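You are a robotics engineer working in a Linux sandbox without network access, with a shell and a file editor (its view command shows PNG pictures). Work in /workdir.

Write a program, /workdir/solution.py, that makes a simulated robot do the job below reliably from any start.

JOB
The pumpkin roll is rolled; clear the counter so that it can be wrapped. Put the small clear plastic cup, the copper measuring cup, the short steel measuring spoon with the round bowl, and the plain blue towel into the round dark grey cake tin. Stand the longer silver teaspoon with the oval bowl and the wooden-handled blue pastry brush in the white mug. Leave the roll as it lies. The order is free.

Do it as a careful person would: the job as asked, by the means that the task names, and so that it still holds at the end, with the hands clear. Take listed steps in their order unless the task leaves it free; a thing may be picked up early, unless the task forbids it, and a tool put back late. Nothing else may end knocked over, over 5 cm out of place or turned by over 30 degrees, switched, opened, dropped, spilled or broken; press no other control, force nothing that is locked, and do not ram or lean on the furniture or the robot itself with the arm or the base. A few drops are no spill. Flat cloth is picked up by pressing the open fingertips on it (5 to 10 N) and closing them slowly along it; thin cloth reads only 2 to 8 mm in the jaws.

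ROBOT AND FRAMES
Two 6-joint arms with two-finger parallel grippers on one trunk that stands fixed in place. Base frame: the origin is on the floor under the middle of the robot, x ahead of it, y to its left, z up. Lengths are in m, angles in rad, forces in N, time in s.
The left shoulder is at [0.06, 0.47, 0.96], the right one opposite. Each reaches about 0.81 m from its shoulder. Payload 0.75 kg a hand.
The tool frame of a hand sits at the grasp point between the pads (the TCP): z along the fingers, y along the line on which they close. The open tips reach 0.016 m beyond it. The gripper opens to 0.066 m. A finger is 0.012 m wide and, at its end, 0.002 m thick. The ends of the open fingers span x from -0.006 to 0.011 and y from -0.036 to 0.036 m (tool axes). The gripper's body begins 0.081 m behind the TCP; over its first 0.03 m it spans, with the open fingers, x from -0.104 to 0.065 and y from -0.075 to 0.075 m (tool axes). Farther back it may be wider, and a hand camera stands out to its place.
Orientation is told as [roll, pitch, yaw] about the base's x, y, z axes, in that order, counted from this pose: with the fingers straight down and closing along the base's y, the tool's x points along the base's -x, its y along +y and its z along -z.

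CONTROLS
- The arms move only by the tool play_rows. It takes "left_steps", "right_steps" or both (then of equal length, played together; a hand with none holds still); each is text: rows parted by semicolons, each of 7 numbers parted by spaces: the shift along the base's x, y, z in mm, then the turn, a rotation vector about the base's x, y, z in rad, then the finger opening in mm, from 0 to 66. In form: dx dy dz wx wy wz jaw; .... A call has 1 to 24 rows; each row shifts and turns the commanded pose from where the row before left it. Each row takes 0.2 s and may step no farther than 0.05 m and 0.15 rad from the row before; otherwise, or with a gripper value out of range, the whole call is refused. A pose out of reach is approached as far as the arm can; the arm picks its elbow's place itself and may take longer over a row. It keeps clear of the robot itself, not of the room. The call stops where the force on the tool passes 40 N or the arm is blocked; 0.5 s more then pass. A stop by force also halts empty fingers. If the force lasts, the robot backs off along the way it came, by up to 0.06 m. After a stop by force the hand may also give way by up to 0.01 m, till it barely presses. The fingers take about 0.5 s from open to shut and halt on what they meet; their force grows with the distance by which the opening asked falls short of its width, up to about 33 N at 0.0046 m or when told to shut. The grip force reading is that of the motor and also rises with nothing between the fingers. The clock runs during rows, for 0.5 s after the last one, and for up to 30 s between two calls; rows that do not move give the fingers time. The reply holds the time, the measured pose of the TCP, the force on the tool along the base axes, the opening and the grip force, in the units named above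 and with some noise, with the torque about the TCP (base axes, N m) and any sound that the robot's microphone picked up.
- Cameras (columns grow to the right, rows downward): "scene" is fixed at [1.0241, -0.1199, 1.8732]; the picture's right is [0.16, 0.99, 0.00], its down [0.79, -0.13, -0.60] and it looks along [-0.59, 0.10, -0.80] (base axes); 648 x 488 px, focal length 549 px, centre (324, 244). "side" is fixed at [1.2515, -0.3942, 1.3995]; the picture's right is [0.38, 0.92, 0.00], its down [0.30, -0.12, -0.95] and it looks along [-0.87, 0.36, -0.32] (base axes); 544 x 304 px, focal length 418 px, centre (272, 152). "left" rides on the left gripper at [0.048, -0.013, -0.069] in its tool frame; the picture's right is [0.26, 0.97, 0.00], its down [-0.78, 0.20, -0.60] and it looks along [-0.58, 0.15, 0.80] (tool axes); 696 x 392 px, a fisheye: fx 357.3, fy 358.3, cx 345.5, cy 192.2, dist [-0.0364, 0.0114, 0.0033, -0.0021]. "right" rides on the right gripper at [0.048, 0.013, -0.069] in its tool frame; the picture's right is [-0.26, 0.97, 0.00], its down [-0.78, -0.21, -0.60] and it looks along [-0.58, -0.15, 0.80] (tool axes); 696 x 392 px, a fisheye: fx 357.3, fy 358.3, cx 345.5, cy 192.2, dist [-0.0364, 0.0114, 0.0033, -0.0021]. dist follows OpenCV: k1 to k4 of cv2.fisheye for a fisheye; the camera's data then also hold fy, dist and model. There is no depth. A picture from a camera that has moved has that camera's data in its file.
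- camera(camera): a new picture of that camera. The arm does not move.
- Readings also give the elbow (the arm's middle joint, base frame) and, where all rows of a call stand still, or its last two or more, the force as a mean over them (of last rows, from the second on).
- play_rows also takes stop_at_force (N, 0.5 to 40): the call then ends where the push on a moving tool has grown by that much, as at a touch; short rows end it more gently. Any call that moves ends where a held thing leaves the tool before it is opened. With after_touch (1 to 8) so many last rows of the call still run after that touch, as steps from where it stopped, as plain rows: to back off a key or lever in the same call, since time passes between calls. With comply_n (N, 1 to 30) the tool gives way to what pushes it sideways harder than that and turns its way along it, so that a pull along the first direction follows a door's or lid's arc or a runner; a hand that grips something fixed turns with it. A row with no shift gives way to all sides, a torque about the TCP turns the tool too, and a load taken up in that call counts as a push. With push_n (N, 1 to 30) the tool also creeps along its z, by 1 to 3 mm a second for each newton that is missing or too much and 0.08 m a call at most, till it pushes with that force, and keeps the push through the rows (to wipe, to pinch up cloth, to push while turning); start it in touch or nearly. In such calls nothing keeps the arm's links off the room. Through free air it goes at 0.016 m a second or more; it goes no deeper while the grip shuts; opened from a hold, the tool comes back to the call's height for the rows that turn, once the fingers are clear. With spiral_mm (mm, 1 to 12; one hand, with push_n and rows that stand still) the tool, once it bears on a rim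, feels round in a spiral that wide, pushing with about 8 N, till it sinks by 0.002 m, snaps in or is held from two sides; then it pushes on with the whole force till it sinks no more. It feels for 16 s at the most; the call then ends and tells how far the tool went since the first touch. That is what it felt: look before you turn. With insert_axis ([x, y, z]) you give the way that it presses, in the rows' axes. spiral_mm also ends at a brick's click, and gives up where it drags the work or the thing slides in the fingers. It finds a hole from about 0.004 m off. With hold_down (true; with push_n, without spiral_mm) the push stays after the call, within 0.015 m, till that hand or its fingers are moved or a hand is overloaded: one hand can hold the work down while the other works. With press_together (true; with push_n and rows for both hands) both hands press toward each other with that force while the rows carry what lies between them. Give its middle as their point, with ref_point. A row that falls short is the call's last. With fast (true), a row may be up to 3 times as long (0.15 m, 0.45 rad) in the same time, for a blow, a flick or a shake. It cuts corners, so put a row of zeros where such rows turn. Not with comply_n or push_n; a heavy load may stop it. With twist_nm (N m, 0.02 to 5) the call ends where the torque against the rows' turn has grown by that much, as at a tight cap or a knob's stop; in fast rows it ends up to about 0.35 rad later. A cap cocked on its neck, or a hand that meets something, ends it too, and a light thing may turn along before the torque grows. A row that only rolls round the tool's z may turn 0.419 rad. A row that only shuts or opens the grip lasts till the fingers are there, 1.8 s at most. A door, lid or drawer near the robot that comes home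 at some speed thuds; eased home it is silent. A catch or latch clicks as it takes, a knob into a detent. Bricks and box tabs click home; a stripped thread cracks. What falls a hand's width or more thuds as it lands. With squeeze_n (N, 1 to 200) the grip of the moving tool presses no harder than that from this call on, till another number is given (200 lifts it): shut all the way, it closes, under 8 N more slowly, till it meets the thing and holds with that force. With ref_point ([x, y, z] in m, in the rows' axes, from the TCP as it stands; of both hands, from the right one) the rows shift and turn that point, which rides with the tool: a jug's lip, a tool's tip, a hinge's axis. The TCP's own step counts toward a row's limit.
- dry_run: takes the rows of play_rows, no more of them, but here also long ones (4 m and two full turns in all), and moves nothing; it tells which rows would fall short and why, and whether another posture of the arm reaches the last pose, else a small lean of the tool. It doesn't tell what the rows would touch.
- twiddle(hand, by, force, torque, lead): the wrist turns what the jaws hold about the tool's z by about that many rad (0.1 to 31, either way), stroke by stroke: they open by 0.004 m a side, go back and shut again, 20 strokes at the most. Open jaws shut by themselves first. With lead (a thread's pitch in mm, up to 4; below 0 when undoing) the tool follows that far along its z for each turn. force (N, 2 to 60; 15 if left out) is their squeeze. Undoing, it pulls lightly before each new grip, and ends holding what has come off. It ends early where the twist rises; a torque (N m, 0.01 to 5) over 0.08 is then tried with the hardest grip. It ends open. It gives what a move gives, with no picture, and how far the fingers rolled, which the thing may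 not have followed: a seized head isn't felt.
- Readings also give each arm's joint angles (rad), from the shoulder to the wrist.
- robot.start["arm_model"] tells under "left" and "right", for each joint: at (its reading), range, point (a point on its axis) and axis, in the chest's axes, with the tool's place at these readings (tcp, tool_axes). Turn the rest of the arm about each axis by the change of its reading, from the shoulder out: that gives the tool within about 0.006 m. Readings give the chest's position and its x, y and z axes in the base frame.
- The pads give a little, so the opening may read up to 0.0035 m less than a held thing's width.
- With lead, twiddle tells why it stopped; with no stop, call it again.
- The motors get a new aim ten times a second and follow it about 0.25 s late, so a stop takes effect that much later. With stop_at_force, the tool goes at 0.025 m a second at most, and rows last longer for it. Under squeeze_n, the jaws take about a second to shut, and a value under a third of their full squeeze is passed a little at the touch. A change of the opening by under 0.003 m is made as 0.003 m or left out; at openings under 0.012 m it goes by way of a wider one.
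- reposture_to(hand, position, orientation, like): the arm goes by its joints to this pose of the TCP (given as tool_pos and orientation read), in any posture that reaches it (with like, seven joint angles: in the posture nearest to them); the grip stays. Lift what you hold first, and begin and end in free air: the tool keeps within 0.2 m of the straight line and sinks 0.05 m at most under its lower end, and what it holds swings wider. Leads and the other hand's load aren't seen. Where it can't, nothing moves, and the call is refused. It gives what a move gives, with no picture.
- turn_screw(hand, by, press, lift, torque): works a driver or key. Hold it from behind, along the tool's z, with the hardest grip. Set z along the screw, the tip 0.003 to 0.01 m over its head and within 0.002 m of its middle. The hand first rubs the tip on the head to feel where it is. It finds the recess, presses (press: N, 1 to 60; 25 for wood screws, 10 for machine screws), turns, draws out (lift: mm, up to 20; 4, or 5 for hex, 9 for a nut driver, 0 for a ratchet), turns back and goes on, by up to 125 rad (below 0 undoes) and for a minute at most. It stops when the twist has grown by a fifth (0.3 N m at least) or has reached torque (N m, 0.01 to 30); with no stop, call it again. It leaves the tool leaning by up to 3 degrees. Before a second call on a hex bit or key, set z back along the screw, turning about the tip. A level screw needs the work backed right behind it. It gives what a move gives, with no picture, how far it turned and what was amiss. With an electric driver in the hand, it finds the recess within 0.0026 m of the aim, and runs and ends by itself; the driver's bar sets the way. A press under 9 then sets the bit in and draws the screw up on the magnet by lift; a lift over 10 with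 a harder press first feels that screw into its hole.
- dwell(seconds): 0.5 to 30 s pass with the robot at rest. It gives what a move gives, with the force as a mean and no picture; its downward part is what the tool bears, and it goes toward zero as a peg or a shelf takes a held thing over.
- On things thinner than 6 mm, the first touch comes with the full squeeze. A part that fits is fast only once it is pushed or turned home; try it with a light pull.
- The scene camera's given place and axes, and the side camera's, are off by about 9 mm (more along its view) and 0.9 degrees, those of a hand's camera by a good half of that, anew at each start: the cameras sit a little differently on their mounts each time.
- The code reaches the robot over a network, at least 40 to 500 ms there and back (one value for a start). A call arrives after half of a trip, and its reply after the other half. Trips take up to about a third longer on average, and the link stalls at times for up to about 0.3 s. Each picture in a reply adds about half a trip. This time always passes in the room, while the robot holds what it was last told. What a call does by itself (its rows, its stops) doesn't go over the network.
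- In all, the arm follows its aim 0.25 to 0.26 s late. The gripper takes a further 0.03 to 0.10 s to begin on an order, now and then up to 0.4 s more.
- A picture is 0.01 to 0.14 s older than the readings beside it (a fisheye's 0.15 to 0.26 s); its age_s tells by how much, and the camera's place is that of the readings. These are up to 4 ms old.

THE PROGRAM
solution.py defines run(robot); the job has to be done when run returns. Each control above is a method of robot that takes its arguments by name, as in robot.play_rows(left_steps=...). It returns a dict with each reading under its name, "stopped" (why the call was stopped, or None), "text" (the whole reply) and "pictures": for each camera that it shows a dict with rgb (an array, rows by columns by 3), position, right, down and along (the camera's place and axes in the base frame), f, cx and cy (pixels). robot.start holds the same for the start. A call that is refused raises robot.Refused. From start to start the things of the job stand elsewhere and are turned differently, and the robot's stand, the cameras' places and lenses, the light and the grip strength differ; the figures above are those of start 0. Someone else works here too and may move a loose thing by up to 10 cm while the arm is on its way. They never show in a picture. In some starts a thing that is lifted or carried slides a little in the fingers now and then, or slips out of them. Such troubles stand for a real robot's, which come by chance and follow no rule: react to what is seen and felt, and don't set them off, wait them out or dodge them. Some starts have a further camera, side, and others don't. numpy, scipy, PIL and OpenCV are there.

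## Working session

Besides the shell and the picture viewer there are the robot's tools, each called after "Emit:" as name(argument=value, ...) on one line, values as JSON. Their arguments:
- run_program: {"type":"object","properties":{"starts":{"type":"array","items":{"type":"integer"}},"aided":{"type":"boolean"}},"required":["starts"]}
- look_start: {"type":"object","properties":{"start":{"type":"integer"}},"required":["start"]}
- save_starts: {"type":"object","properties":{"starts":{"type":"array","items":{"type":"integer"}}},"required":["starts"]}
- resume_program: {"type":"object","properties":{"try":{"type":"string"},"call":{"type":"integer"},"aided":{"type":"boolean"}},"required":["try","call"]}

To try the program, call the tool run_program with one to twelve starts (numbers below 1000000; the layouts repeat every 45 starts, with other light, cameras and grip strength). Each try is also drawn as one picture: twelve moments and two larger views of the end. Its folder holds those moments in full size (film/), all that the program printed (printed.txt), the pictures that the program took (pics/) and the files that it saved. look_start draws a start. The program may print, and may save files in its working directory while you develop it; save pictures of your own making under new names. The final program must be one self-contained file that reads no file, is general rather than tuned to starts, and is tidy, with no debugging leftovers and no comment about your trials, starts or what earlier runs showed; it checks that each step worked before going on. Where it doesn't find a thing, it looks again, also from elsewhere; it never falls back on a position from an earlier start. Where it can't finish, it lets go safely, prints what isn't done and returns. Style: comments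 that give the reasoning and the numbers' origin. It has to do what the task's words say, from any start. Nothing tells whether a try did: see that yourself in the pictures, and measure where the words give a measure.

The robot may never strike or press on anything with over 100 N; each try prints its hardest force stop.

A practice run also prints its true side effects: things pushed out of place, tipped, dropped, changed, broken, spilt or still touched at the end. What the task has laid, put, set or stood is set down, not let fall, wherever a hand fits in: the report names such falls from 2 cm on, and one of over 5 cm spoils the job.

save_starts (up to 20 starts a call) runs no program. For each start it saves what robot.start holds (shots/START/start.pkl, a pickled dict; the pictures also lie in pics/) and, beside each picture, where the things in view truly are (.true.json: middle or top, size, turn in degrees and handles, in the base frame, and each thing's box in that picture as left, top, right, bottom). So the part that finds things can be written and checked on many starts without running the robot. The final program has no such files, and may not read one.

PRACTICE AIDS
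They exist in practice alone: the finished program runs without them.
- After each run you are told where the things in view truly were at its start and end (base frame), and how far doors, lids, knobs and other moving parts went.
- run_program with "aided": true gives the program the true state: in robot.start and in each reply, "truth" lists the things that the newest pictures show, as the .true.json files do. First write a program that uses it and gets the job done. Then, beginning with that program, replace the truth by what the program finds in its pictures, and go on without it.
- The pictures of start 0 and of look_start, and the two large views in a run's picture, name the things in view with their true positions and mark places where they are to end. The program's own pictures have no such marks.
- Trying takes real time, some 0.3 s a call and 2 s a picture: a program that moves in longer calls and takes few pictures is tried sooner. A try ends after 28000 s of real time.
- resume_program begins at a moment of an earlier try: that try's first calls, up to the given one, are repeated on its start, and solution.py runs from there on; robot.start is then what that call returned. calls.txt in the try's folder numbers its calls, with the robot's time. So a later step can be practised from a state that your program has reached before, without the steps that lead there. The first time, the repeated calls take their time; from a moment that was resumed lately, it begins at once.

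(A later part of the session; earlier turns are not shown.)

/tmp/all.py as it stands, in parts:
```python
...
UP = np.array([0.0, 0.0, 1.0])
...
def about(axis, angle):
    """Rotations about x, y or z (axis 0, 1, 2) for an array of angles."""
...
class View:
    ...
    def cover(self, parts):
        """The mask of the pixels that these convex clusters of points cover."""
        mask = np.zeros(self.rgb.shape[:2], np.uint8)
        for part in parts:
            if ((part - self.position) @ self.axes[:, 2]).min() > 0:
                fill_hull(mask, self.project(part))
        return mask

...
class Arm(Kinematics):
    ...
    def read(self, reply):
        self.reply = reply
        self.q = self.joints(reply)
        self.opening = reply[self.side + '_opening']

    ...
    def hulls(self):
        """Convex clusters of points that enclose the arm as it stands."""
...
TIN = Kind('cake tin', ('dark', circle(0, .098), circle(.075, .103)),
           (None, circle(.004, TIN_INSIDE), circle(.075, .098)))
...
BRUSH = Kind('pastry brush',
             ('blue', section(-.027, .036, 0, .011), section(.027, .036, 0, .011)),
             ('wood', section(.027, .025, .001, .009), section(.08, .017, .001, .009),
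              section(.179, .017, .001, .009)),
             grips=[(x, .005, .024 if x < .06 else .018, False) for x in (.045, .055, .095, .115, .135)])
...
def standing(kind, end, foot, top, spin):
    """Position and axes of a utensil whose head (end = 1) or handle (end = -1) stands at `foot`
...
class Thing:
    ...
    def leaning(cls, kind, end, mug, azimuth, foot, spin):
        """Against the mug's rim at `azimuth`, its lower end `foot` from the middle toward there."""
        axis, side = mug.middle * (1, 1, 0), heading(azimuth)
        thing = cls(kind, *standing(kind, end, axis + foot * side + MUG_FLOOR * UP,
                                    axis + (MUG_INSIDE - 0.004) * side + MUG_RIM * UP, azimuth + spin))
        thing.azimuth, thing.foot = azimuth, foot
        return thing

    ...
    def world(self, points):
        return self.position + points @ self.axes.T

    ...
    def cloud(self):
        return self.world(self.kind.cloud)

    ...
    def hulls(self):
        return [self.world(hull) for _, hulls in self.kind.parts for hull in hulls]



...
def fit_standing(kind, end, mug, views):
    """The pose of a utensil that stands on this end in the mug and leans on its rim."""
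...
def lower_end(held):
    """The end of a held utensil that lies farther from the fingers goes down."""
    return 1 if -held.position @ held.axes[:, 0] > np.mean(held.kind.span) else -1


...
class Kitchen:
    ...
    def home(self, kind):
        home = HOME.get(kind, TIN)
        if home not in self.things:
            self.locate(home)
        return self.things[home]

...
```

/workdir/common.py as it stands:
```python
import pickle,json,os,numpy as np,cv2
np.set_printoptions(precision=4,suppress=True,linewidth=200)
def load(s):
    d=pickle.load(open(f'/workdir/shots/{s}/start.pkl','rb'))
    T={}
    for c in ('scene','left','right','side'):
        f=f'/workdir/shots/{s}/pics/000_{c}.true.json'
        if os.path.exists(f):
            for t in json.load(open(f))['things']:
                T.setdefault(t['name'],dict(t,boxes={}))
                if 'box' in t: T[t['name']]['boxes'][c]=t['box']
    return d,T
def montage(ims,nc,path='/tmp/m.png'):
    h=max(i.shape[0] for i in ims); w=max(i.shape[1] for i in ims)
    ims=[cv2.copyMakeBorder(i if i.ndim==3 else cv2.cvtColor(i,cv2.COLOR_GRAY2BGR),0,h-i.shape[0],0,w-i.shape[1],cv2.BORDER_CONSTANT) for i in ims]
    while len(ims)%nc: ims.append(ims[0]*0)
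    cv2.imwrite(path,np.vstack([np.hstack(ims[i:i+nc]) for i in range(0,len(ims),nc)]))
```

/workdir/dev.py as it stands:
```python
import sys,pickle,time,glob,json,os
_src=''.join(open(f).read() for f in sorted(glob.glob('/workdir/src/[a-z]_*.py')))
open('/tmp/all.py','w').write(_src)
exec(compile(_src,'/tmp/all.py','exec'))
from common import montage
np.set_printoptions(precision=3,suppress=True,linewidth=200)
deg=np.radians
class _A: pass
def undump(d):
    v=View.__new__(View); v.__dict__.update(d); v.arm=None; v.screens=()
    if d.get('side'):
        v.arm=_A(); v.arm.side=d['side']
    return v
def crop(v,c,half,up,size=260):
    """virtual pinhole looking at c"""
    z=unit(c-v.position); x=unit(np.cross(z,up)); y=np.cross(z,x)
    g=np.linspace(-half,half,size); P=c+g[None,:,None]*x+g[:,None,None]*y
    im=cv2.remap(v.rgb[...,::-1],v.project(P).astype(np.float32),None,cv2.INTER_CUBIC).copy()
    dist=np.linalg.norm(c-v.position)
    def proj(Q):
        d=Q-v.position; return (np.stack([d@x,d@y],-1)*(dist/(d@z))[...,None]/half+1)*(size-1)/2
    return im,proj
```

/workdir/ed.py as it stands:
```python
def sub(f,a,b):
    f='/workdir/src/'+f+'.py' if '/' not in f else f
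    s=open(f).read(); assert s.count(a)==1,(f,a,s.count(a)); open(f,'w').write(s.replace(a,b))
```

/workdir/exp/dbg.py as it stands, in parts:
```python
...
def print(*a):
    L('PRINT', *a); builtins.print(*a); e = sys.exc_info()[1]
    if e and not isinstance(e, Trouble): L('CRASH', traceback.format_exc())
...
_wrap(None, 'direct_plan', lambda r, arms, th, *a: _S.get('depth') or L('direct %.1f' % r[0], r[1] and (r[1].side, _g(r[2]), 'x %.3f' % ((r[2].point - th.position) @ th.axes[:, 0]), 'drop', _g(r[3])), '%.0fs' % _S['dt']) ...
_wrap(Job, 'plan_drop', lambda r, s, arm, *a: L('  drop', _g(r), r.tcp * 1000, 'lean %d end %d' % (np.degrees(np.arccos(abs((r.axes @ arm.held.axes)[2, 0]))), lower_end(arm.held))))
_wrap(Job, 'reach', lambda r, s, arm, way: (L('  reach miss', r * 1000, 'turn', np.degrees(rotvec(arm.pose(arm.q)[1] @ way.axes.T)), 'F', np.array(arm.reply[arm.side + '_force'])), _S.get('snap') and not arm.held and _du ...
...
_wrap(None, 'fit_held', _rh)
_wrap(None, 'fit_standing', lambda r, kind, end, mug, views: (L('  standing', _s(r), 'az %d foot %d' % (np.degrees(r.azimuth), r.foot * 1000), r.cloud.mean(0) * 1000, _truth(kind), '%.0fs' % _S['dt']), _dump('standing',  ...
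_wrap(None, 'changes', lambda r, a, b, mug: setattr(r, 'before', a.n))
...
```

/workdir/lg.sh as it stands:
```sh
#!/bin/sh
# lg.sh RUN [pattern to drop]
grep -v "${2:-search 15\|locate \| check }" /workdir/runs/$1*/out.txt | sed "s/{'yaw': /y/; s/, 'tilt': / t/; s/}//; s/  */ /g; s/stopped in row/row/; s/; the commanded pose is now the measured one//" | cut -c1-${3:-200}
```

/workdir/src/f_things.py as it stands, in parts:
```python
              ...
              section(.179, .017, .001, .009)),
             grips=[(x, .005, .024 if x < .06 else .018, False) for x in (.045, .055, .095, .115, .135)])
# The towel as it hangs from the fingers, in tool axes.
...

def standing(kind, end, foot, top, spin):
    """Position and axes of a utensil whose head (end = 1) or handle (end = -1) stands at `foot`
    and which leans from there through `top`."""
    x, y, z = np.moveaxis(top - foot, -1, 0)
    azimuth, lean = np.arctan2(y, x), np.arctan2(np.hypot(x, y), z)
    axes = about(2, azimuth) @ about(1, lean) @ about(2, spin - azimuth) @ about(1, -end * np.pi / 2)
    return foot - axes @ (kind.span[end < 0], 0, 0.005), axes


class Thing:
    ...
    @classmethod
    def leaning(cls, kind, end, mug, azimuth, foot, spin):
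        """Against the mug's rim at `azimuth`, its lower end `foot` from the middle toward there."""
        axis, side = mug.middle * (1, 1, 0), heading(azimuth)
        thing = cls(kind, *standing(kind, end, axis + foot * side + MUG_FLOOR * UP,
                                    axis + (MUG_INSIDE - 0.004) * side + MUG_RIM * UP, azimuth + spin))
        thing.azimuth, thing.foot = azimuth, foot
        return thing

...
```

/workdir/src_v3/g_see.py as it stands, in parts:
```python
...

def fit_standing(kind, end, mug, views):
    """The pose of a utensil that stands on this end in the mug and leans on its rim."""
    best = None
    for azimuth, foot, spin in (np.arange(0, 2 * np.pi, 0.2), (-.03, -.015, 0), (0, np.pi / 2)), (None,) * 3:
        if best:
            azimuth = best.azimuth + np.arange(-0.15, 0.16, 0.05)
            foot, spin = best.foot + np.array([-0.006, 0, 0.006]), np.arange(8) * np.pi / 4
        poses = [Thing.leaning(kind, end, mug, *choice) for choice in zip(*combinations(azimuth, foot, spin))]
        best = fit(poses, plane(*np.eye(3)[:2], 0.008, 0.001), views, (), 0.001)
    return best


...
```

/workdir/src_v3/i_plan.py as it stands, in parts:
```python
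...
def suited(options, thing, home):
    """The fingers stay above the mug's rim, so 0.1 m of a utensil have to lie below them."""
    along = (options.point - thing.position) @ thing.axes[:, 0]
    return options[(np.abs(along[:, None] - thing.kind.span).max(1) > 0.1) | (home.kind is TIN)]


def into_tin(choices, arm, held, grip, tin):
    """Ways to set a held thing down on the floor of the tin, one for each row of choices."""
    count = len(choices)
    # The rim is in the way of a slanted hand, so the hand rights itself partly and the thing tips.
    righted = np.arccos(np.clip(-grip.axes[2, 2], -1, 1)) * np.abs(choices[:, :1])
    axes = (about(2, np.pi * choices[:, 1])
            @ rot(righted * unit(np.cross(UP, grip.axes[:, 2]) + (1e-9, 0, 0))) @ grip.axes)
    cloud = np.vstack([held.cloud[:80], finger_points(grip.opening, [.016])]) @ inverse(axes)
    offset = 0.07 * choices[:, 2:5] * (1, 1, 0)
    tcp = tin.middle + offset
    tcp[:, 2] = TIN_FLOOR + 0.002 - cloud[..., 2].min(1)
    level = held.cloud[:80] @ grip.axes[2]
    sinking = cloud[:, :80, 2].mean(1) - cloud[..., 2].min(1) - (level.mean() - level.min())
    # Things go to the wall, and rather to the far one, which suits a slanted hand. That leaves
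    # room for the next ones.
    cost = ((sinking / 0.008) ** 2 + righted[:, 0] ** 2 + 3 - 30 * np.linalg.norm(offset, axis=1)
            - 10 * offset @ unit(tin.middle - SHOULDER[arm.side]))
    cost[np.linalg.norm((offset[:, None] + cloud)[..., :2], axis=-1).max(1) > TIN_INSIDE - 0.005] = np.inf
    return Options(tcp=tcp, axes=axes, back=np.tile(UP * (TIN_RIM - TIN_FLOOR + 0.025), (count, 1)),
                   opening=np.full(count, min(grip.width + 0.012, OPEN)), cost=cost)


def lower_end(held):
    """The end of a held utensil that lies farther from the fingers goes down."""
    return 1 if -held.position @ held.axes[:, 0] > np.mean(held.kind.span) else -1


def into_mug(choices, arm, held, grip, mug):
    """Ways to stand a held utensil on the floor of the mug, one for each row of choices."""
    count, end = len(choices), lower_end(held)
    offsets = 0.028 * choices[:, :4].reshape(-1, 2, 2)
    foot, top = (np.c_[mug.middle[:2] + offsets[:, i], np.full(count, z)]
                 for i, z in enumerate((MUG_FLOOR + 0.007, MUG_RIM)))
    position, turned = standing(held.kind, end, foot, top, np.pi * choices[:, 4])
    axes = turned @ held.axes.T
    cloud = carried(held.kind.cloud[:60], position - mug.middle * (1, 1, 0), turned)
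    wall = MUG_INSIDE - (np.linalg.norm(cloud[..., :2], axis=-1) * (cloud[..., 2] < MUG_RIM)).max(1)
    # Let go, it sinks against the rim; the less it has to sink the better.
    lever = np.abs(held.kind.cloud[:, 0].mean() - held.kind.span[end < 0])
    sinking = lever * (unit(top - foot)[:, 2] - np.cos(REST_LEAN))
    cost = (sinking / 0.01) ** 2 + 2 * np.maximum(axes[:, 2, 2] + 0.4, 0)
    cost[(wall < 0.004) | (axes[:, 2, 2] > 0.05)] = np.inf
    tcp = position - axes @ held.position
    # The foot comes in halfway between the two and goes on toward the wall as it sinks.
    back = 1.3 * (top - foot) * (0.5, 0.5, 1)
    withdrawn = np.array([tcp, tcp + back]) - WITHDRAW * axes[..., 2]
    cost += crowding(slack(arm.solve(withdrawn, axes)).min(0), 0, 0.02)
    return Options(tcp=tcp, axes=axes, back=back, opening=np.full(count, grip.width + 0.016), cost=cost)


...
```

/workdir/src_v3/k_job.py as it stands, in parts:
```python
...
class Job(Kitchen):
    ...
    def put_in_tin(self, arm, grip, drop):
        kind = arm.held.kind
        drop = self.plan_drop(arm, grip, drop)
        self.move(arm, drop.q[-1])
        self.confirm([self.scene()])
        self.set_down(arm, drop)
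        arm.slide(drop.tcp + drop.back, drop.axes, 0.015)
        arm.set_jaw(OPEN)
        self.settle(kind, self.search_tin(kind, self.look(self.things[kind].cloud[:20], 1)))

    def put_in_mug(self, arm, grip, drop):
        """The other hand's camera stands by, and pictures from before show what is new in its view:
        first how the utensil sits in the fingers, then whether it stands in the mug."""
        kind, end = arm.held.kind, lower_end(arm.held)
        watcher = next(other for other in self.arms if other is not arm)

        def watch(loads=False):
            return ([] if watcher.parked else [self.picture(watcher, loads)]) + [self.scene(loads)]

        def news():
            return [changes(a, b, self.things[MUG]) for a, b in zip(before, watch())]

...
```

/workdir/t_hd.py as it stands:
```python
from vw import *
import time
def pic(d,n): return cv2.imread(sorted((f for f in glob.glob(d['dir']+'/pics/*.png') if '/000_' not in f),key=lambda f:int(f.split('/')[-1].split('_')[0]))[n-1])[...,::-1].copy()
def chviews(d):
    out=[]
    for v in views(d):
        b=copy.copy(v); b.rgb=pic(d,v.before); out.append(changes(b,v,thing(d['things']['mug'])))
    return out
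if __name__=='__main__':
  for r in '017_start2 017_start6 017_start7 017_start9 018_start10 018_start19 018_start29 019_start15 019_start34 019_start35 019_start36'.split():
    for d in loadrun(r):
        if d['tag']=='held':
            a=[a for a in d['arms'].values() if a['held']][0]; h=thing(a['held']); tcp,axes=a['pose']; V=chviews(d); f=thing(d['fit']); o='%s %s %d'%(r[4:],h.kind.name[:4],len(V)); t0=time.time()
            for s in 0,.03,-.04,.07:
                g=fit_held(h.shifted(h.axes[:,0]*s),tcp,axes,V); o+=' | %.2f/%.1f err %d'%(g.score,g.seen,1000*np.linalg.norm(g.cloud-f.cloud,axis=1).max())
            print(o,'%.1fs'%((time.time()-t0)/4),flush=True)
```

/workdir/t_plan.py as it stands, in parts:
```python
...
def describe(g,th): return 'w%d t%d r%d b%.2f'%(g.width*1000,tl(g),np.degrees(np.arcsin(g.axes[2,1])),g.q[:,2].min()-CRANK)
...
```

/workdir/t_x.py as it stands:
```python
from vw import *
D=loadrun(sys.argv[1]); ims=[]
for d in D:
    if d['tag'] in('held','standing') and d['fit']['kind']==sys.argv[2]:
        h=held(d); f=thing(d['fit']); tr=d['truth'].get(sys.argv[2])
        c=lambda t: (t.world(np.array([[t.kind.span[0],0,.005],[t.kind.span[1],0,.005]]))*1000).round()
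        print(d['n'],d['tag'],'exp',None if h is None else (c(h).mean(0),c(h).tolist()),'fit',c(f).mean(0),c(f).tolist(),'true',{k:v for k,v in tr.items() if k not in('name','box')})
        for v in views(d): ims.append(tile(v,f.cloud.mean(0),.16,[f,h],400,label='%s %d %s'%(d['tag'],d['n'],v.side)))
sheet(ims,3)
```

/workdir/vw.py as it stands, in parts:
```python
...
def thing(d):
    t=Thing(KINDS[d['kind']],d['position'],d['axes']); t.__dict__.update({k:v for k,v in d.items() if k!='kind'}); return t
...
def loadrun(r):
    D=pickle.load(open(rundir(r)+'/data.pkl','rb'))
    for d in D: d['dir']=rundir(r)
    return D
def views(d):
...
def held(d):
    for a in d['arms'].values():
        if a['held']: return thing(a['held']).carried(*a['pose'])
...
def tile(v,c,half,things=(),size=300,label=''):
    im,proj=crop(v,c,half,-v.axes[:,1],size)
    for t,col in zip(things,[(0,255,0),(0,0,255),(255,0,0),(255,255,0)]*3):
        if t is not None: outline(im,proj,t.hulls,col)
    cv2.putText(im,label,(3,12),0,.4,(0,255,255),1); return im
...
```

View /tmp/m.png

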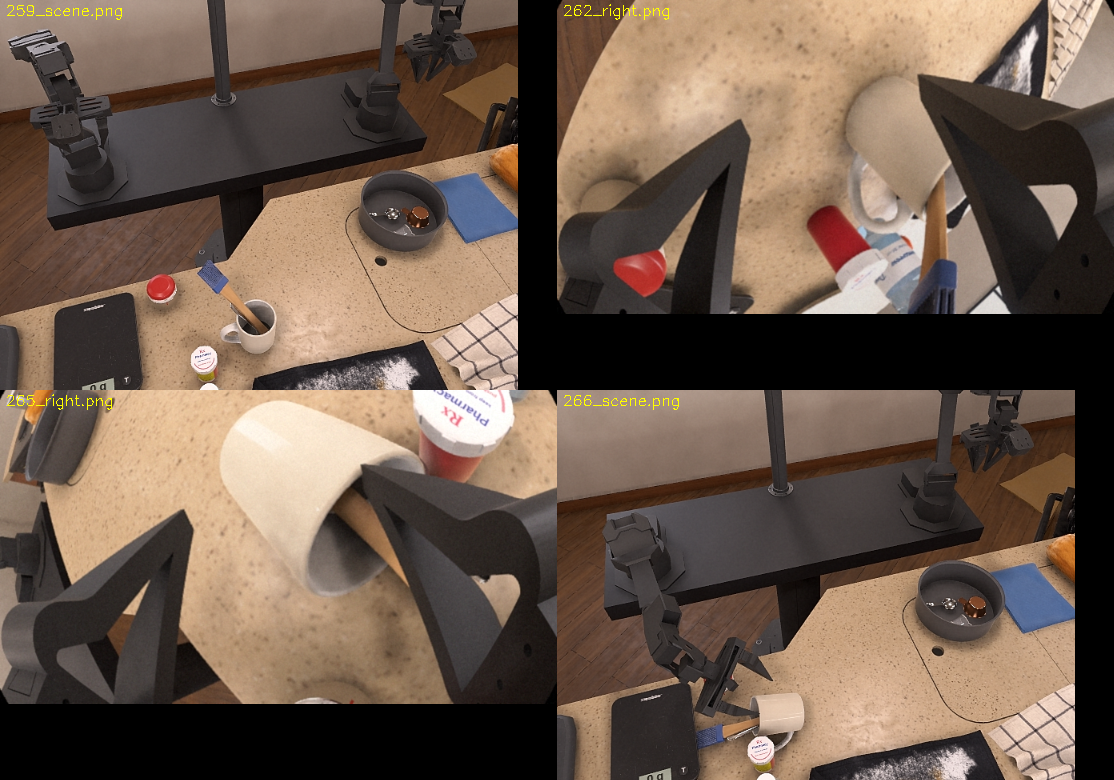

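```bash
cd /workdir && cat > t_st2.py <<'E'
from t_hd import *
runs=sorted(d[5:] for d in glob.glob('runs/0*') if int(d[5:8])>=17 and os.path.exists(d+'/data.pkl'))
if sys.argv[1:]: runs=sys.argv[1:]
ends=lambda t: t.world(np.array([[t.kind.span[0],0,.005],[t.kind.span[1],0,.005]]))
def plain(d):
    out=[]
    for v in views(d):
        if v.arm is None:
            v.screens=[h for a in d['arms'].values() for h in a['hulls']]; del v.__dict__['clear']
        out.append(v)
    return out
if __name__=='__main__':
  for r in runs:
    for d in pickle.load(open('runs/'+r+'/data.pkl','rb')):
        d['dir']='/workdir/runs/'+r
        if d['tag']=='standing' and d['fit']['kind']=='pastry brush':
            mug=thing(d['things']['mug']); old=thing(d['fit']); end=1 if ends(old)[0,2]<ends(old)[1,2] else -1
            V=plain(d); mask=[]
            for v in V: v.clear=v.clear&(1-(v.cover(mug.hulls[:1])&(1-v.cover(mug.hulls[1:2]))))
            f=fit_standing(BRUSH,end,mug,V)
            tr=d['truth']['pastry brush']; c=np.array(tr['centre'])
            print('%-11s %3d %d views end %d old sc %.2f err %s | colour sc %.2f seen %.2f err %s foot %.3f'%(r,d['n'],len(V),end,old.score,((ends(old).mean(0)-c)*1000).round(),f.score,f.seen,((ends(f).mean(0)-c)*1000).round(),tr['foot_top_z'][0]),flush=True)
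E
python t_st2.py
```

```text
017_start2  272 2 views end -1 old sc 0.32 err [-6. -3.  1.] | colour sc 0.21 seen 0.71 err [-3. -5. -1.] foot 0.913
017_start6  301 1 views end -1 old sc 0.27 err [-6. -0. -6.] | colour sc 0.31 seen 0.34 err [-5. -0. -6.] foot 0.912
017_start7  249 2 views end -1 old sc 0.24 err [ 4.  8. -3.] | colour sc 0.18 seen 0.43 err [0. 0. 2.] foot 0.921
017_start9  212 1 views end -1 old sc 0.31 err [-4.  4.  3.] | colour sc 0.27 seen 0.41 err [-6.  1.  6.] foot 0.914
018_start10 276 1 views end -1 old sc 0.18 err [-5. -1. -0.] | colour sc 0.29 seen 0.35 err [-1. -2. -3.] foot 0.914
018_start19 424 1 views end -1 old sc 0.15 err [ 6. -2.  2.] | colour sc 0.21 seen 0.38 err [ 3. -8.  4.] foot 0.910
018_start29 248 1 views end -1 old sc 0.15 err [ 25.  12. -24.] | colour sc 0.11 seen 0.24 err [ 22.  11. -20.] foot 0.952
019_start15 256 1 views end -1 old sc 0.20 err [ 6. -2. -2.] | colour sc 0.31 seen 0.38 err [ 4. -3. -5.] foot 0.913
019_start34 250 2 views end -1 old sc 0.35 err [ 4. -2. -3.] | colour sc 0.28 seen 0.73 err [ 7.  7. -3.] foot 0.915
019_start35 207 2 views end -1 old sc 0.30 err [ 0. -6. -0.] | colour sc 0.25 seen 0.62 err [-1. -6. -0.] foot 0.914
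019_start36 244 2 views end -1 old sc 0.32 err [ 0.  4. -3.] | colour sc 0.29 seen 0.66 err [ 2.  5. -5.] foot 0.916
020_start13 215 1 views end -1 old sc 0.24 err [5. 1. 8.] | colour sc 0.36 seen 0.45 err [11.  3. 11.] foot 0.912
020_start14 207 2 views end -1 old sc 0.26 err [ 2.  1. -0.] | colour sc 0.34 seen 0.67 err [ 4. -2. -0.] foot 0.915
020_start16 249 2 views end -1 old sc 0.24 err [18. 12.  5.] | colour sc 0.14 seen 0.79 err [ 6. -0.  0.] foot 0.913
020_start17 231 1 views end -1 old sc 0.28 err [13.  1.  1.] | colour sc 0.21 seen 0.43 err [ 5.  3. -1.] foot 0.910
020_start22 217 1 views end -1 old sc 0.16 err [ 1.  1. -4.] | colour sc 0.22 seen 0.22 err [-4. -2. -4.] foot 0.914
020_start6  276 1 views end -1 old sc 0.31 err [-1. -4. -5.] | colour sc 0.26 seen 0.45 err [-5.  1.  2.] foot 0.912
022_start11 249 2 views end 1 old sc 0.19 err [ 2. -3. -0.] | colour sc 0.21 seen 0.56 err [ 5.  0. -2.] foot 0.917
022_start12 231 1 views end -1 old sc 0.25 err [ 69. -37.  -5.] | colour sc 0.26 seen 0.43 err [ 8. -6. -8.] foot 0.946
022_start3  227 2 views end -1 old sc 0.37 err [ 7.  5. -0.] | colour sc 0.39 seen 0.69 err [ 9.  2. -0.] foot 0.915
022_start4  223 2 views end 1 old sc 0.22 err [12.  4. -3.] | colour sc 0.24 seen 0.82 err [ 22.   7. -19.] foot 0.917
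022_start5  211 2 views end -1 old sc 0.18 err [5. 8. 1.] | colour sc 0.37 seen 0.81 err [ 4.  7. -1.] foot 0.915
022_start8  279 1 views end -1 old sc 0.23 err [-5. -6. -1.] | colour sc 0.31 seen 0.33 err [-3. -3.  6.] foot 0.913
```

```bash
cd /workdir && cat > t_end.py <<'E'
import pickle,glob,os,sys,re,numpy as np
for r in sorted(glob.glob('runs/0*')):
    if int(r[5:8])<int(sys.argv[1]) or not os.path.exists(r+'/data.pkl'): continue
    D=pickle.load(open(r+'/data.pkl','rb')); o=r[5:].ljust(12); L=open(r+'/out.txt').read()
    for k in 'teaspoon','pastry brush':
        S=[d for d in D if d['tag']=='standing' and d['fit']['kind']==k]
        if not S or k not in D[-1]['truth']: o+=' | none'.ljust(50); continue
        t=D[-1]['truth'][k]; t0=S[-1]['truth'][k]
        drop=[m for m in re.finditer(r'\[\s*(\d+) .*drop .* lean (\d+) end (-?\d)',L) if int(m.group(1))<S[-1]['n']][-1]
        miss=[m for m in re.finditer(r'\[\s*(\d+) .*reach miss (\[.*?\])',L) if int(m.group(1))<S[-1]['n']][-1]
        o+=' | %s end %2s drop %s lean %2d->%2d z %.3f foot %.3f %s'%(k[:4],drop.group(3),drop.group(2),abs(90-t0.get('tilt',0)),abs(90-t.get('tilt',0)),t['centre'][2],t['foot_top_z'][0],miss.group(2).ljust(16))
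    print(o)
E
python t_end.py 17
```

```text
017_start2   | teas end  1 drop 22 lean 34->30 z 0.979 foot 0.915 [-0.5  0.2  1.4] | past end -1 drop 26 lean 29->29 z 1.007 foot 0.913 [0.5 1.5 0.9]   
017_start6   | teas end  1 drop 25 lean 24->22 z 0.979 foot 0.911 [0.6 2.  4.3]    | past end -1 drop 24 lean 29->29 z 1.007 foot 0.912 [0.6 1.9 2.2]   
017_start7   | teas end  1 drop 23 lean 27->27 z 0.978 foot 0.913 [-1.   1.7  0.9] | past end -1 drop 31 lean 35->35 z 1.009 foot 0.921 [ 0.2 -0.6  1. ]
017_start9   | teas end  1 drop 27 lean 19->28 z 0.976 foot 0.910 [0.8 0.4 0.7]    | past end -1 drop 24 lean 33->33 z 1.005 foot 0.914 [-1.3 -1.5  6.3]
018_start10  | teas end  1 drop 12 lean 27->30 z 0.979 foot 0.915 [-0.3  2.1  0.4] | past end -1 drop 24 lean 34->34 z 1.004 foot 0.914 [ 0.  -0.1 -1.8]
018_start15  | none                                            | none                                           
018_start19  | teas end  1 drop 29 lean 32->32 z 0.975 foot 0.910 [ 1.3 -0.8 -0.7] | past end -1 drop 23 lean 13->13 z 1.009 foot 0.910 [-0.5 -0.7 -0.6]
018_start29  | teas end  1 drop 24 lean 28->32 z 0.975 foot 0.910 [ 1.  -1.8 -2.1] | past end -1 drop 23 lean 39->58 z 1.024 foot 0.964 [-0.   0.3  1.8]
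019_start15  | teas end  1 drop 27 lean 27->33 z 0.975 foot 0.912 [ 0.5  1.5 -1.1] | past end -1 drop 21 lean 30->30 z 1.006 foot 0.913 [ 0.  -0.1  1.3]
019_start34  | teas end  1 drop 26 lean 35->35 z 0.977 foot 0.915 [-0.6  0.7  0.5] | past end -1 drop 26 lean 32->32 z 1.007 foot 0.915 [-0.2  0.6  2.3]
019_start35  | teas end  1 drop 23 lean 27->28 z 0.979 foot 0.913 [ 0.1  0.5 -0.2] | past end -1 drop 27 lean 33->33 z 1.004 foot 0.914 [-0.1 -0.3 -0.3]
019_start36  | teas end  1 drop 25 lean 21->31 z 0.976 foot 0.912 [-0.5 -0.1  0. ] | past end -1 drop 27 lean 26->26 z 1.011 foot 0.916 [-0.9  0.8  3.8]
020_start13  | teas end  1 drop 23 lean 29->32 z 0.978 foot 0.914 [-0.8 -1.5  1.2] | past end -1 drop 25 lean 30->30 z 1.006 foot 0.912 [-0.3  0.2  1.4]
020_start14  | teas end  1 drop 21 lean 23->26 z 0.977 foot 0.910 [1.1 1.3 0.9]    | past end -1 drop 26 lean 30->30 z 1.008 foot 0.915 [0.2 1.4 0.5]   
020_start16  | teas end  1 drop 18 lean 25->26 z 0.978 foot 0.912 [-0.   0.2 -1. ] | past end -1 drop 27 lean 30->30 z 1.006 foot 0.913 [ 0.9 -0.5  0.4]
020_start17  | teas end  1 drop 21 lean 16->17 z 0.980 foot 0.910 [ 1.3 -1.8 -0.9] | past end -1 drop 24 lean 18->18 z 1.007 foot 0.910 [ 1.6 -0.3  0.1]
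020_start22  | teas end  1 drop 21 lean 23->33 z 0.975 foot 0.912 [ 0.8 -0.5  0. ] | past end -1 drop 21 lean 33->33 z 1.005 foot 0.914 [-0.3  0.6 -0.7]
020_start6   | teas end  1 drop 26 lean 26->28 z 0.978 foot 0.912 [ 0.4 -1.4 -2.7] | past end -1 drop 27 lean 28->28 z 1.006 foot 0.912 [ 1.4 -0.7 -1.9]
022_start11  | teas end  1 drop 23 lean  3-> 4 z 0.982 foot 0.912 [-0.1 -0.2 -0.2] | past end  1 drop 14 lean 32->32 z 1.008 foot 0.917 [-0.5  0.1 -0.4]
022_start12  | teas end  1 drop 24 lean  9->60 z 0.921 foot 0.904 [-0.1 -0.2  0.9] | past end -1 drop 23 lean 47->87 z 0.920 foot 0.909 [-1.   1.2  6.7]
022_start3   | teas end  1 drop 16 lean 20->20 z 0.983 foot 0.914 [-1.2 -1.1 -1. ] | past end -1 drop 28 lean 34->34 z 1.004 foot 0.915 [ 0.4 -0.1  0.5]
022_start4   | teas end  1 drop 10 lean 21-> 4 z 0.981 foot 0.911 [-1.  -0.7 -1.3] | past end  1 drop 5 lean 10->10 z 1.020 foot 0.917 [-0.4 -0.3  1.3]
022_start5   | teas end  1 drop 22 lean 27->32 z 0.975 foot 0.912 [ 0.2  0.3 -0.1] | past end -1 drop 28 lean 34->34 z 1.005 foot 0.915 [1.  0.9 0. ]   
022_start8   | teas end  1 drop 23 lean 15-> 8 z 0.980 foot 0.911 [-0.5  0.6 -3.9] | past end -1 drop 23 lean 33->33 z 1.005 foot 0.913 [ 0.8 -0.5  0.1]
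```

```bash
cd /workdir && ./lg.sh 018_start29 'locate \| check \|search ' 200 | sed -n '/=== stow pastry/,/=== towel/p'; python t_x.py 018_start29 'pastry brush' | cut -c1-330; python - <<'E'
from vw import *
a=cv2.imread('/tmp/m.png')
D=loadrun('018_start29'); d=D[-1]; mug=thing(d['things']['mug'])
a[:400,800:1200]=tile(views(d)[-1],mug.middle+UP*.07,.16,[],400,'end'); cv2.imwrite('/tmp/m.png',a)
E
```

```text
[220 425s] === stow pastry brush
[228 440s] direct 7.0 ('right', 'tilt 31 cost 0.9 open 44', 'x 0.055', 'drop', 'tilt 67 cost 6.1 open 40') 3s
[235 455s] reach miss [0.2 0. 2.2] turn [-0. -0. 0.1] F [-0.4 2.9 10.6]
[236 456s] shut opening 21.1 grip 25.0
[237 458s] lifted opening 21.1
[237 458s] drop tilt 67 cost 6.6 open 40 [ 623.4 -257.1 1037.4] lean 24 end -1
[240 465s] drop tilt 65 cost 6.6 open 40 [ 624.4 -254.9 1039.3] lean 23 end -1
[242 467s] in hand pastry brush [ 615.2 -297.9 1192.3] sc 0.42 seen 0.36 shift [-0.2 0. -0.9] turn [0. 0.9 0. ] TRUE@242 [ 629. -271. 1124.] y-118.0 t94 0s
[244 472s] reach miss [-0. 0.3 1.8] turn [ 0.2 -0.2 0. ] F [1.7 0.2 5.7]
[244 472s] let go at opening 21.1
[248 476s] standing pastry brush [ 580.3 -255.3 1065.2] sc 0.15 seen 0.17 az 197 foot -30 [ 611.7 -245.7 1019.5] TRUE@248 [ 598. -254. 1028.] y-161.0 t129 1s
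[248 476s] === audit
[273 526s] === towel
242 held exp (array([ 630.5, -271.5, 1122.5]), [[612.0, -308.0, 1217.0], [649.0, -235.0, 1028.0]]) fit [ 630.5 -271.  1122.5] [[610.0, -307.0, 1217.0], [651.0, -235.0, 1028.0]] true {'centre': [0.629, -0.271, 1.124], 'size': [0.206, 0.036, 0.011], 'yaw': -118.0, 'tilt': 94, 'foot_top_z': [1.022, 1.226], 'handles': [[0.637, -0.25
248 standing exp None fit [ 623.  -242.  1003.5] [[566.0, -260.0, 1087.0], [680.0, -224.0, 920.0]] true {'centre': [0.598, -0.254, 1.028], 'size': [0.206, 0.036, 0.011], 'yaw': -161.0, 'tilt': 129, 'foot_top_z': [0.952, 1.104], 'handles': [[0.626, -0.244, 1.004]], 'n': 248}
```

View /tmp/m.png

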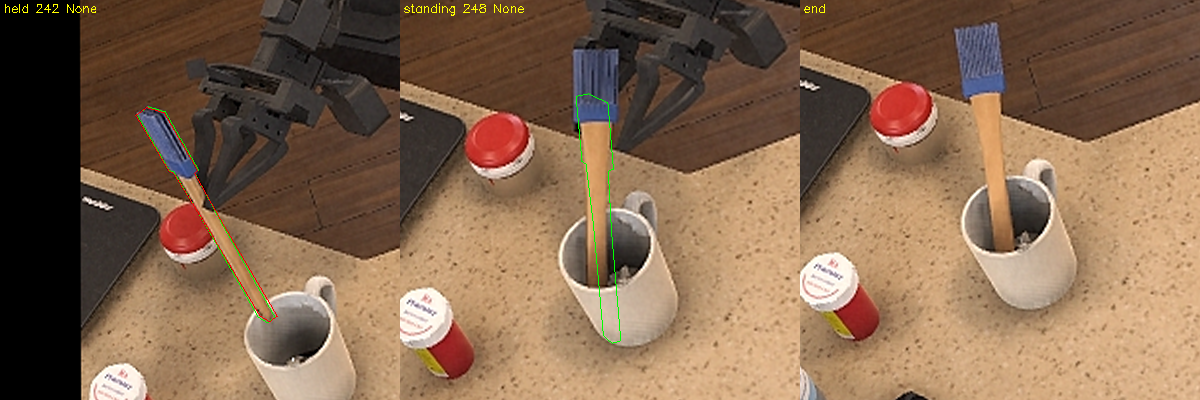

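```bash
cd /workdir && cat t_plan.py; ls shots | wc -l; nproc
```

```text
from t_col import *
from common import load
class FakeArm(Kinematics):
    def __init__(s,side): super().__init__(side); s.palm=np.vstack(palm_parts(side)); s.opening=OPEN
class FakeCounter:
    def __init__(s,T):
        d=np.array(T['cake tin']['centre'])-(.505,.3,0); p=COUNTER.points()-d
        x,y=p[...,0],p[...,1]
        s.bare=(x>np.interp(y,[-.15,0.0],[.52,.345])+.016)&(x<.76)&(y>-.26)&(y<.2)
        s.cloud=np.vstack([box((.53,.59),(-.34,-.28),(.91,.96),.01),box((.725,.775),(-.275,-.225),(.91,.99),.01),box((.815,.885),(-.285,-.215),(.91,1.11),.01),box((.4,.66),(.63,.73),(.91,.99),.01)])+d*(1,1,0)
def tl(g): return np.degrees(np.arccos(-g.axes[2,2]))
def describe(g,th): return 'w%d t%d r%d b%.2f'%(g.width*1000,tl(g),np.degrees(np.arcsin(g.axes[2,1])),g.q[:,2].min()-CRANK)
ORD={'c':'small clear cup','k':'copper measuring cup','s':'steel measuring spoon','t':'teaspoon','b':'pastry brush'}
if __name__=='__main__':
  arms=[FakeArm('left'),FakeArm('right')]
  for s in map(int,sys.argv[2:]):
    d,T=load(s); W={n:truth_thing(n,T[n]) for n in NAMES}; C=FakeCounter(T); extra=[]; o='%2d'%s; t0=time.time()
    if sys.argv[1][0] in 'tb': o+=' mug %.2f %.2f'%tuple(W['mug'].middle[:2]); [W.pop(ORD[k]) for k in 'cks']
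    for key in sys.argv[1]:
        n=ORD[key]; th=W.pop(n); home=W['mug' if key in 'tb' else 'cake tin']
        room=Room([*W.values(),Field(C.cloud,.008)],extra)
        cost,arm,g,w=direct_plan(arms,th,home,room); o+=' | %s %.1f '%(key,cost)
        if arm: o+=arm.side[0]+' '+describe(g,th)
        if cost>float(os.environ.get("TH",8)):
            c2,a2,g2,target=relay_plan(arms,th,home,room,C.bare); o+=' REL %.1f'%c2
            if a2 and c2+1<cost:
                o+=' %s %s>'%(a2.side[0],describe(g2,th)); th=target; cost,arm,g,w=direct_plan(arms,th,home,room)
                if arm: o+=arm.side[0]+' '+describe(g,th)
        if arm:
            held=th.seen_from(g.tcp,g.axes); put=held.carried(w.tcp,w.axes)
            if home.kind is MUG:
                e=lower_end(held); u=put.axes[:,0]*e
                extra.append(Thing.leaning(th.kind,e,home,np.arctan2(u[1],u[0]),-.03,0))
            else: extra.append(put)
        else: W[n]=th
    print(o,'%.0fs'%(time.time()-t0),flush=True)
40
2
```

```bash
cd /workdir && python - <<'E'
from ed import sub
sub('i_plan','''    """The fingers stay above the mug's rim, so 0.1 m of a utensil have to lie below them."""
    along = (options.point - thing.position) @ thing.axes[:, 0]
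    return options[(np.abs(along[:, None] - thing.kind.span).max(1) > 0.1) | (home.kind is TIN)]
''','''    """A utensil goes into the mug head down: head up it is top-heavy, and its head can catch on the
    fingers. These stay above the rim, so 0.1 m of it have to lie below them."""
    along = (options.point - thing.position) @ thing.axes[:, 0]
    return options[(along - thing.kind.span[0] > 0.1) | (home.kind is TIN)]
''')
sub('i_plan','''def lower_end(held):
    """The end of a held utensil that lies farther from the fingers goes down."""
    return 1 if -held.position @ held.axes[:, 0] > np.mean(held.kind.span) else -1


''','')
sub('i_plan','count, end = len(choices), lower_end(held)','count = len(choices)')
sub('i_plan','standing(held.kind, end, foot','standing(held.kind, foot')
sub('i_plan','''    lever = np.abs(held.kind.cloud[:, 0].mean() - held.kind.span[end < 0])
''','''    lever = held.kind.cloud[:, 0].mean() - held.kind.span[0]
''')
sub('f_things','''def standing(kind, end, foot, top, spin):
    """Position and axes of a utensil whose head (end = 1) or handle (end = -1) stands at `foot`
    and which leans from there through `top`."""''','''def standing(kind, foot, top, spin):
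    """Position and axes of a utensil whose head stands at `foot` and whose handle runs through `top`."""''')
sub('f_things','about(1, -end * np.pi / 2)','about(1, -np.pi / 2)')
sub('f_things','(kind.span[end < 0], 0, 0.005)','(kind.span[0], 0, 0.005)')
sub('f_things','def leaning(cls, kind, end, mug,','def leaning(cls, kind, mug,')
sub('f_things','''*standing(kind, end, axis + foot''','''*standing(kind, axis + foot''')
sub('f_things','for x in (.045, .055, .095, .115, .135)]','for x in (.045, .08, .095, .11, .13, .15)]')
sub('g_see','''def fit_standing(kind, end, mug, views):
    """The pose of a utensil that stands on this end in the mug and leans on its rim."""''','''def fit_standing(kind, mug, views):
    """The pose of a utensil that stands in the mug and leans on its rim."""''')
sub('g_see','Thing.leaning(kind, end, mug,','Thing.leaning(kind, mug,')
sub('k_job','kind, end = arm.held.kind, lower_end(arm.held)','kind = arm.held.kind')
sub('k_job','fit_standing(kind, end, ','fit_standing(kind, ')
sub('/workdir/t_plan.py','e=lower_end(held); u=put.axes[:,0]*e','u=put.axes[:,0]')
sub('/workdir/t_plan.py','Thing.leaning(th.kind,e,home','Thing.leaning(th.kind,home')
sub('/workdir/t_plan.py',"if arm: o+=arm.side[0]+' '+describe(g,th)\n        if cost","if arm: o+=arm.side[0]+' '+describe(g,th)+' d%.1f'%w.cost\n        if cost")
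sub('/workdir/exp/dbg.py',"'lean %d end %d' % (np.degrees(np.arccos(abs((r.axes @ arm.held.axes)[2, 0]))), lower_end(arm.held))","'lean %d end 1' % np.degrees(np.arccos(abs((r.axes @ arm.held.axes)[2, 0])))")
sub('/workdir/exp/dbg.py',"lambda r, kind, end, mug, views","lambda r, kind, mug, views")
E
export OMP_NUM_THREADS=1 OPENBLAS_NUM_THREADS=1; (TH=10 python t_plan.py tb $(seq 0 19) > /tmp/a.txt 2>&1 &  TH=10 python t_plan.py tb $(seq 20 39) > /tmp/b.txt 2>&1; wait); cat /tmp/a.txt /tmp/b.txt | sed 's/w[0-9]* //g; s/ r0 / /g'
```

```text
 0 mug 0.63 -0.03 | t 4.9 l t1 b0.54 d3.9 | b inf  REL 12.5 l t24 b0.73>r t33 b0.72 11s
 1 mug 0.59 -0.16 | t inf  REL 3.5 l t2 b0.84>r t33 b0.83 | b inf  REL 11.9 l t25 b0.74>r t42 b0.77 17s
 2 mug 0.63 -0.07 | t inf  REL 4.8 l t31 b0.94>r t38 b0.65 | b inf  REL 15.1 l t45 b0.79>r t35 b0.77 13s
 3 mug 0.59 -0.12 | t 3.8 l t14 b1.30 d3.1 | b 15.5 r t16 b0.44 d13.5 REL 11.3 l t32 b0.90>r t31 b0.93 12s
 4 mug 0.58 -0.08 | t 3.4 l t17 b0.79 d2.9 | b 10.5 l t34 b1.26 d9.8 REL 11.6 8s
 5 mug 0.54 -0.17 | t 1.8 r t21 b0.88 d1.3 | b 11.6 r t21 b0.85 d11.1 REL 11.9 11s
 6 mug 0.65 -0.20 | t inf  REL 6.1 r t23 b0.81>r t29 b0.74 | b 10.8 r t2 b0.68 d10.3 REL 12.2 20s
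 7 mug 0.49 -0.22 | t inf  REL 2.9 l t27 b0.96>r t23 b0.80 | b 11.7 r t17 b0.84 d11.3 REL 12.0 19s
 8 mug 0.57 -0.14 | t 4.7 l t23 b1.60 d4.3 | b 19.3 r t23 b0.40 d16.0 REL 12.2 l t42 b0.65>r t43 b1.16 11s
 9 mug 0.58 -0.15 | t 9.8 l t19 b1.40 d9.4 | b 11.7 r t22 b0.86 d11.2 REL 12.8 12s
10 mug 0.66 -0.12 | t inf  REL 4.4 l t30 b1.17>r t43 b0.68 | b inf  REL 13.5 l t44 b0.73>r t42 b0.63 8s
11 mug 0.61 -0.12 | t 8.0 l t14 b1.01 d5.7 | b 10.8 r t41 b0.75 d9.9 REL 11.5 7s
12 mug 0.65 -0.09 | t inf  REL 4.6 l t10 b0.70>r t44 b0.54 | b inf  REL 12.4 l t22 b0.72>r t44 b0.68 13s
13 mug 0.65 -0.16 | t inf  REL 4.6 l t10 b0.64>r t37 b0.68 | b 13.3 r t12 b0.56 d12.2 REL 12.8 14s
14 mug 0.55 -0.04 | t 2.4 l t17 b1.26 d1.5 | b 14.2 l t5 b0.53 d13.2 REL 12.4 l t20 b0.75>l t28 b0.81 9s
15 mug 0.58 -0.20 | t 1.8 r t2 b0.75 d1.3 | b 9.9 r t13 b0.84 d9.6 3s
16 mug 0.55 -0.13 | t inf  REL 4.4 l t30 b0.83>r t41 b0.59 | b inf  REL 13.1 l t44 b0.64>r t30 b0.66 15s
17 mug 0.58 -0.17 | t inf  REL 2.8 l t2 b0.84>r t24 b0.88 | b 11.4 r t17 b0.75 d10.9 REL 12.8 14s
18 mug 0.55 -0.26 | t inf  REL 3.3 l t18 b0.82>r t33 b0.93 | b 12.0 r t7 b0.55 d10.9 REL 12.8 15s
19 mug 0.53 -0.25 | t 3.1 r t14 b0.91 d2.6 | b inf  REL 11.6 r t28 b1.18>r t8 b0.71 9s
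20 mug 0.52 -0.22 | t inf  REL 3.0 l t2 b0.75>r t28 b0.95 | b 11.4 r t11 b0.76 d11.0 REL 12.5 20s
21 mug 0.73 -0.20 | t 2.4 r t30 b0.69 d1.6 | b inf  REL inf 10s
22 mug 0.64 -0.20 | t inf  REL 4.7 l t41 b1.12>r t37 b0.70 | b inf  REL 15.6 l t39 b0.43>r t38 b0.67 15s
23 mug 0.57 -0.04 | t 3.0 l t16 b0.85 d2.5 | b 13.7 l t6 b0.81 d13.3 REL 12.2 l t19 b1.11>r t39 b0.73 9s
24 mug 0.57 -0.10 | t 5.2 l t0 b1.24 d3.8 | b inf  REL 12.7 l t23 b0.88>r t43 b0.74 8s
25 mug 0.58 -0.08 | t 4.8 l t7 b1.01 d4.5 | b inf  REL 11.5 l t26 b0.76>r t40 b1.11 10s
26 mug 0.54 -0.14 | t inf  REL 5.0 l t39 b0.95>r t28 b0.73 | b inf  REL 15.0 l t45 b0.72>r t25 b0.49 17s
27 mug 0.58 0.01 | t 2.8 l t2 b1.38 d2.4 | b 12.3 l t12 b0.87 d11.9 REL 12.5 7s
28 mug 0.61 -0.20 | t inf  REL 4.2 l t6 b0.64>r t45 b0.67 | b inf  REL 12.4 l t32 b0.82>r t38 b0.82 9s
29 mug 0.64 -0.22 | t 5.8 r t15 b0.38 d1.9 | b 11.4 r t15 b0.87 d11.0 REL 12.7 10s
30 mug 0.66 -0.08 | t inf  REL 4.6 l t11 b1.04>r t42 b0.57 | b inf  REL 14.1 l t39 b0.67>r t46 b0.54 7s
31 mug 0.52 -0.14 | t 6.1 l t1 b0.47 d4.4 | b 12.3 r t24 b0.89 d11.8 REL 12.0 10s
32 mug 0.55 -0.02 | t 2.7 l t4 b0.92 d2.3 | b 12.7 l t22 b0.76 d12.1 REL 12.2 7s
33 mug 0.57 -0.24 | t inf  REL 3.0 l t0 b0.72>r t22 b0.79 | b 12.0 r t20 b0.82 d11.5 REL 12.3 18s
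34 mug 0.67 -0.11 | t inf  REL 6.5 l t33 b0.93>r t38 b0.59 | b inf  REL 13.0 l t35 b0.71>r t46 b0.59 8s
35 mug 0.60 -0.13 | t 2.3 r t41 b0.65 d1.2 | b 14.5 r t26 b0.71 d13.9 REL 12.9 l t44 b0.63>r t41 b0.70 12s
36 mug 0.67 -0.07 | t inf  REL 5.0 l t33 b1.20>r t38 b0.75 | b inf  REL 13.6 l t39 b0.75>r t39 b0.73 9s
37 mug 0.64 -0.21 | t inf  REL 3.9 l t26 b0.69>r t41 b0.75 | b 17.0 r t28 b0.79 d16.4 REL 13.2 l t43 b0.50>r t36 b0.72 17s
38 mug 0.54 -0.23 | t inf  REL 3.0 l t0 b0.73>r t27 b0.84 | b 11.3 r t19 b0.80 d10.8 REL 12.2 16s
39 mug 0.54 -0.19 | t 7.6 l t32 b1.70 d7.0 | b 11.7 r t18 b0.79 d11.2 REL 12.7 11s
```

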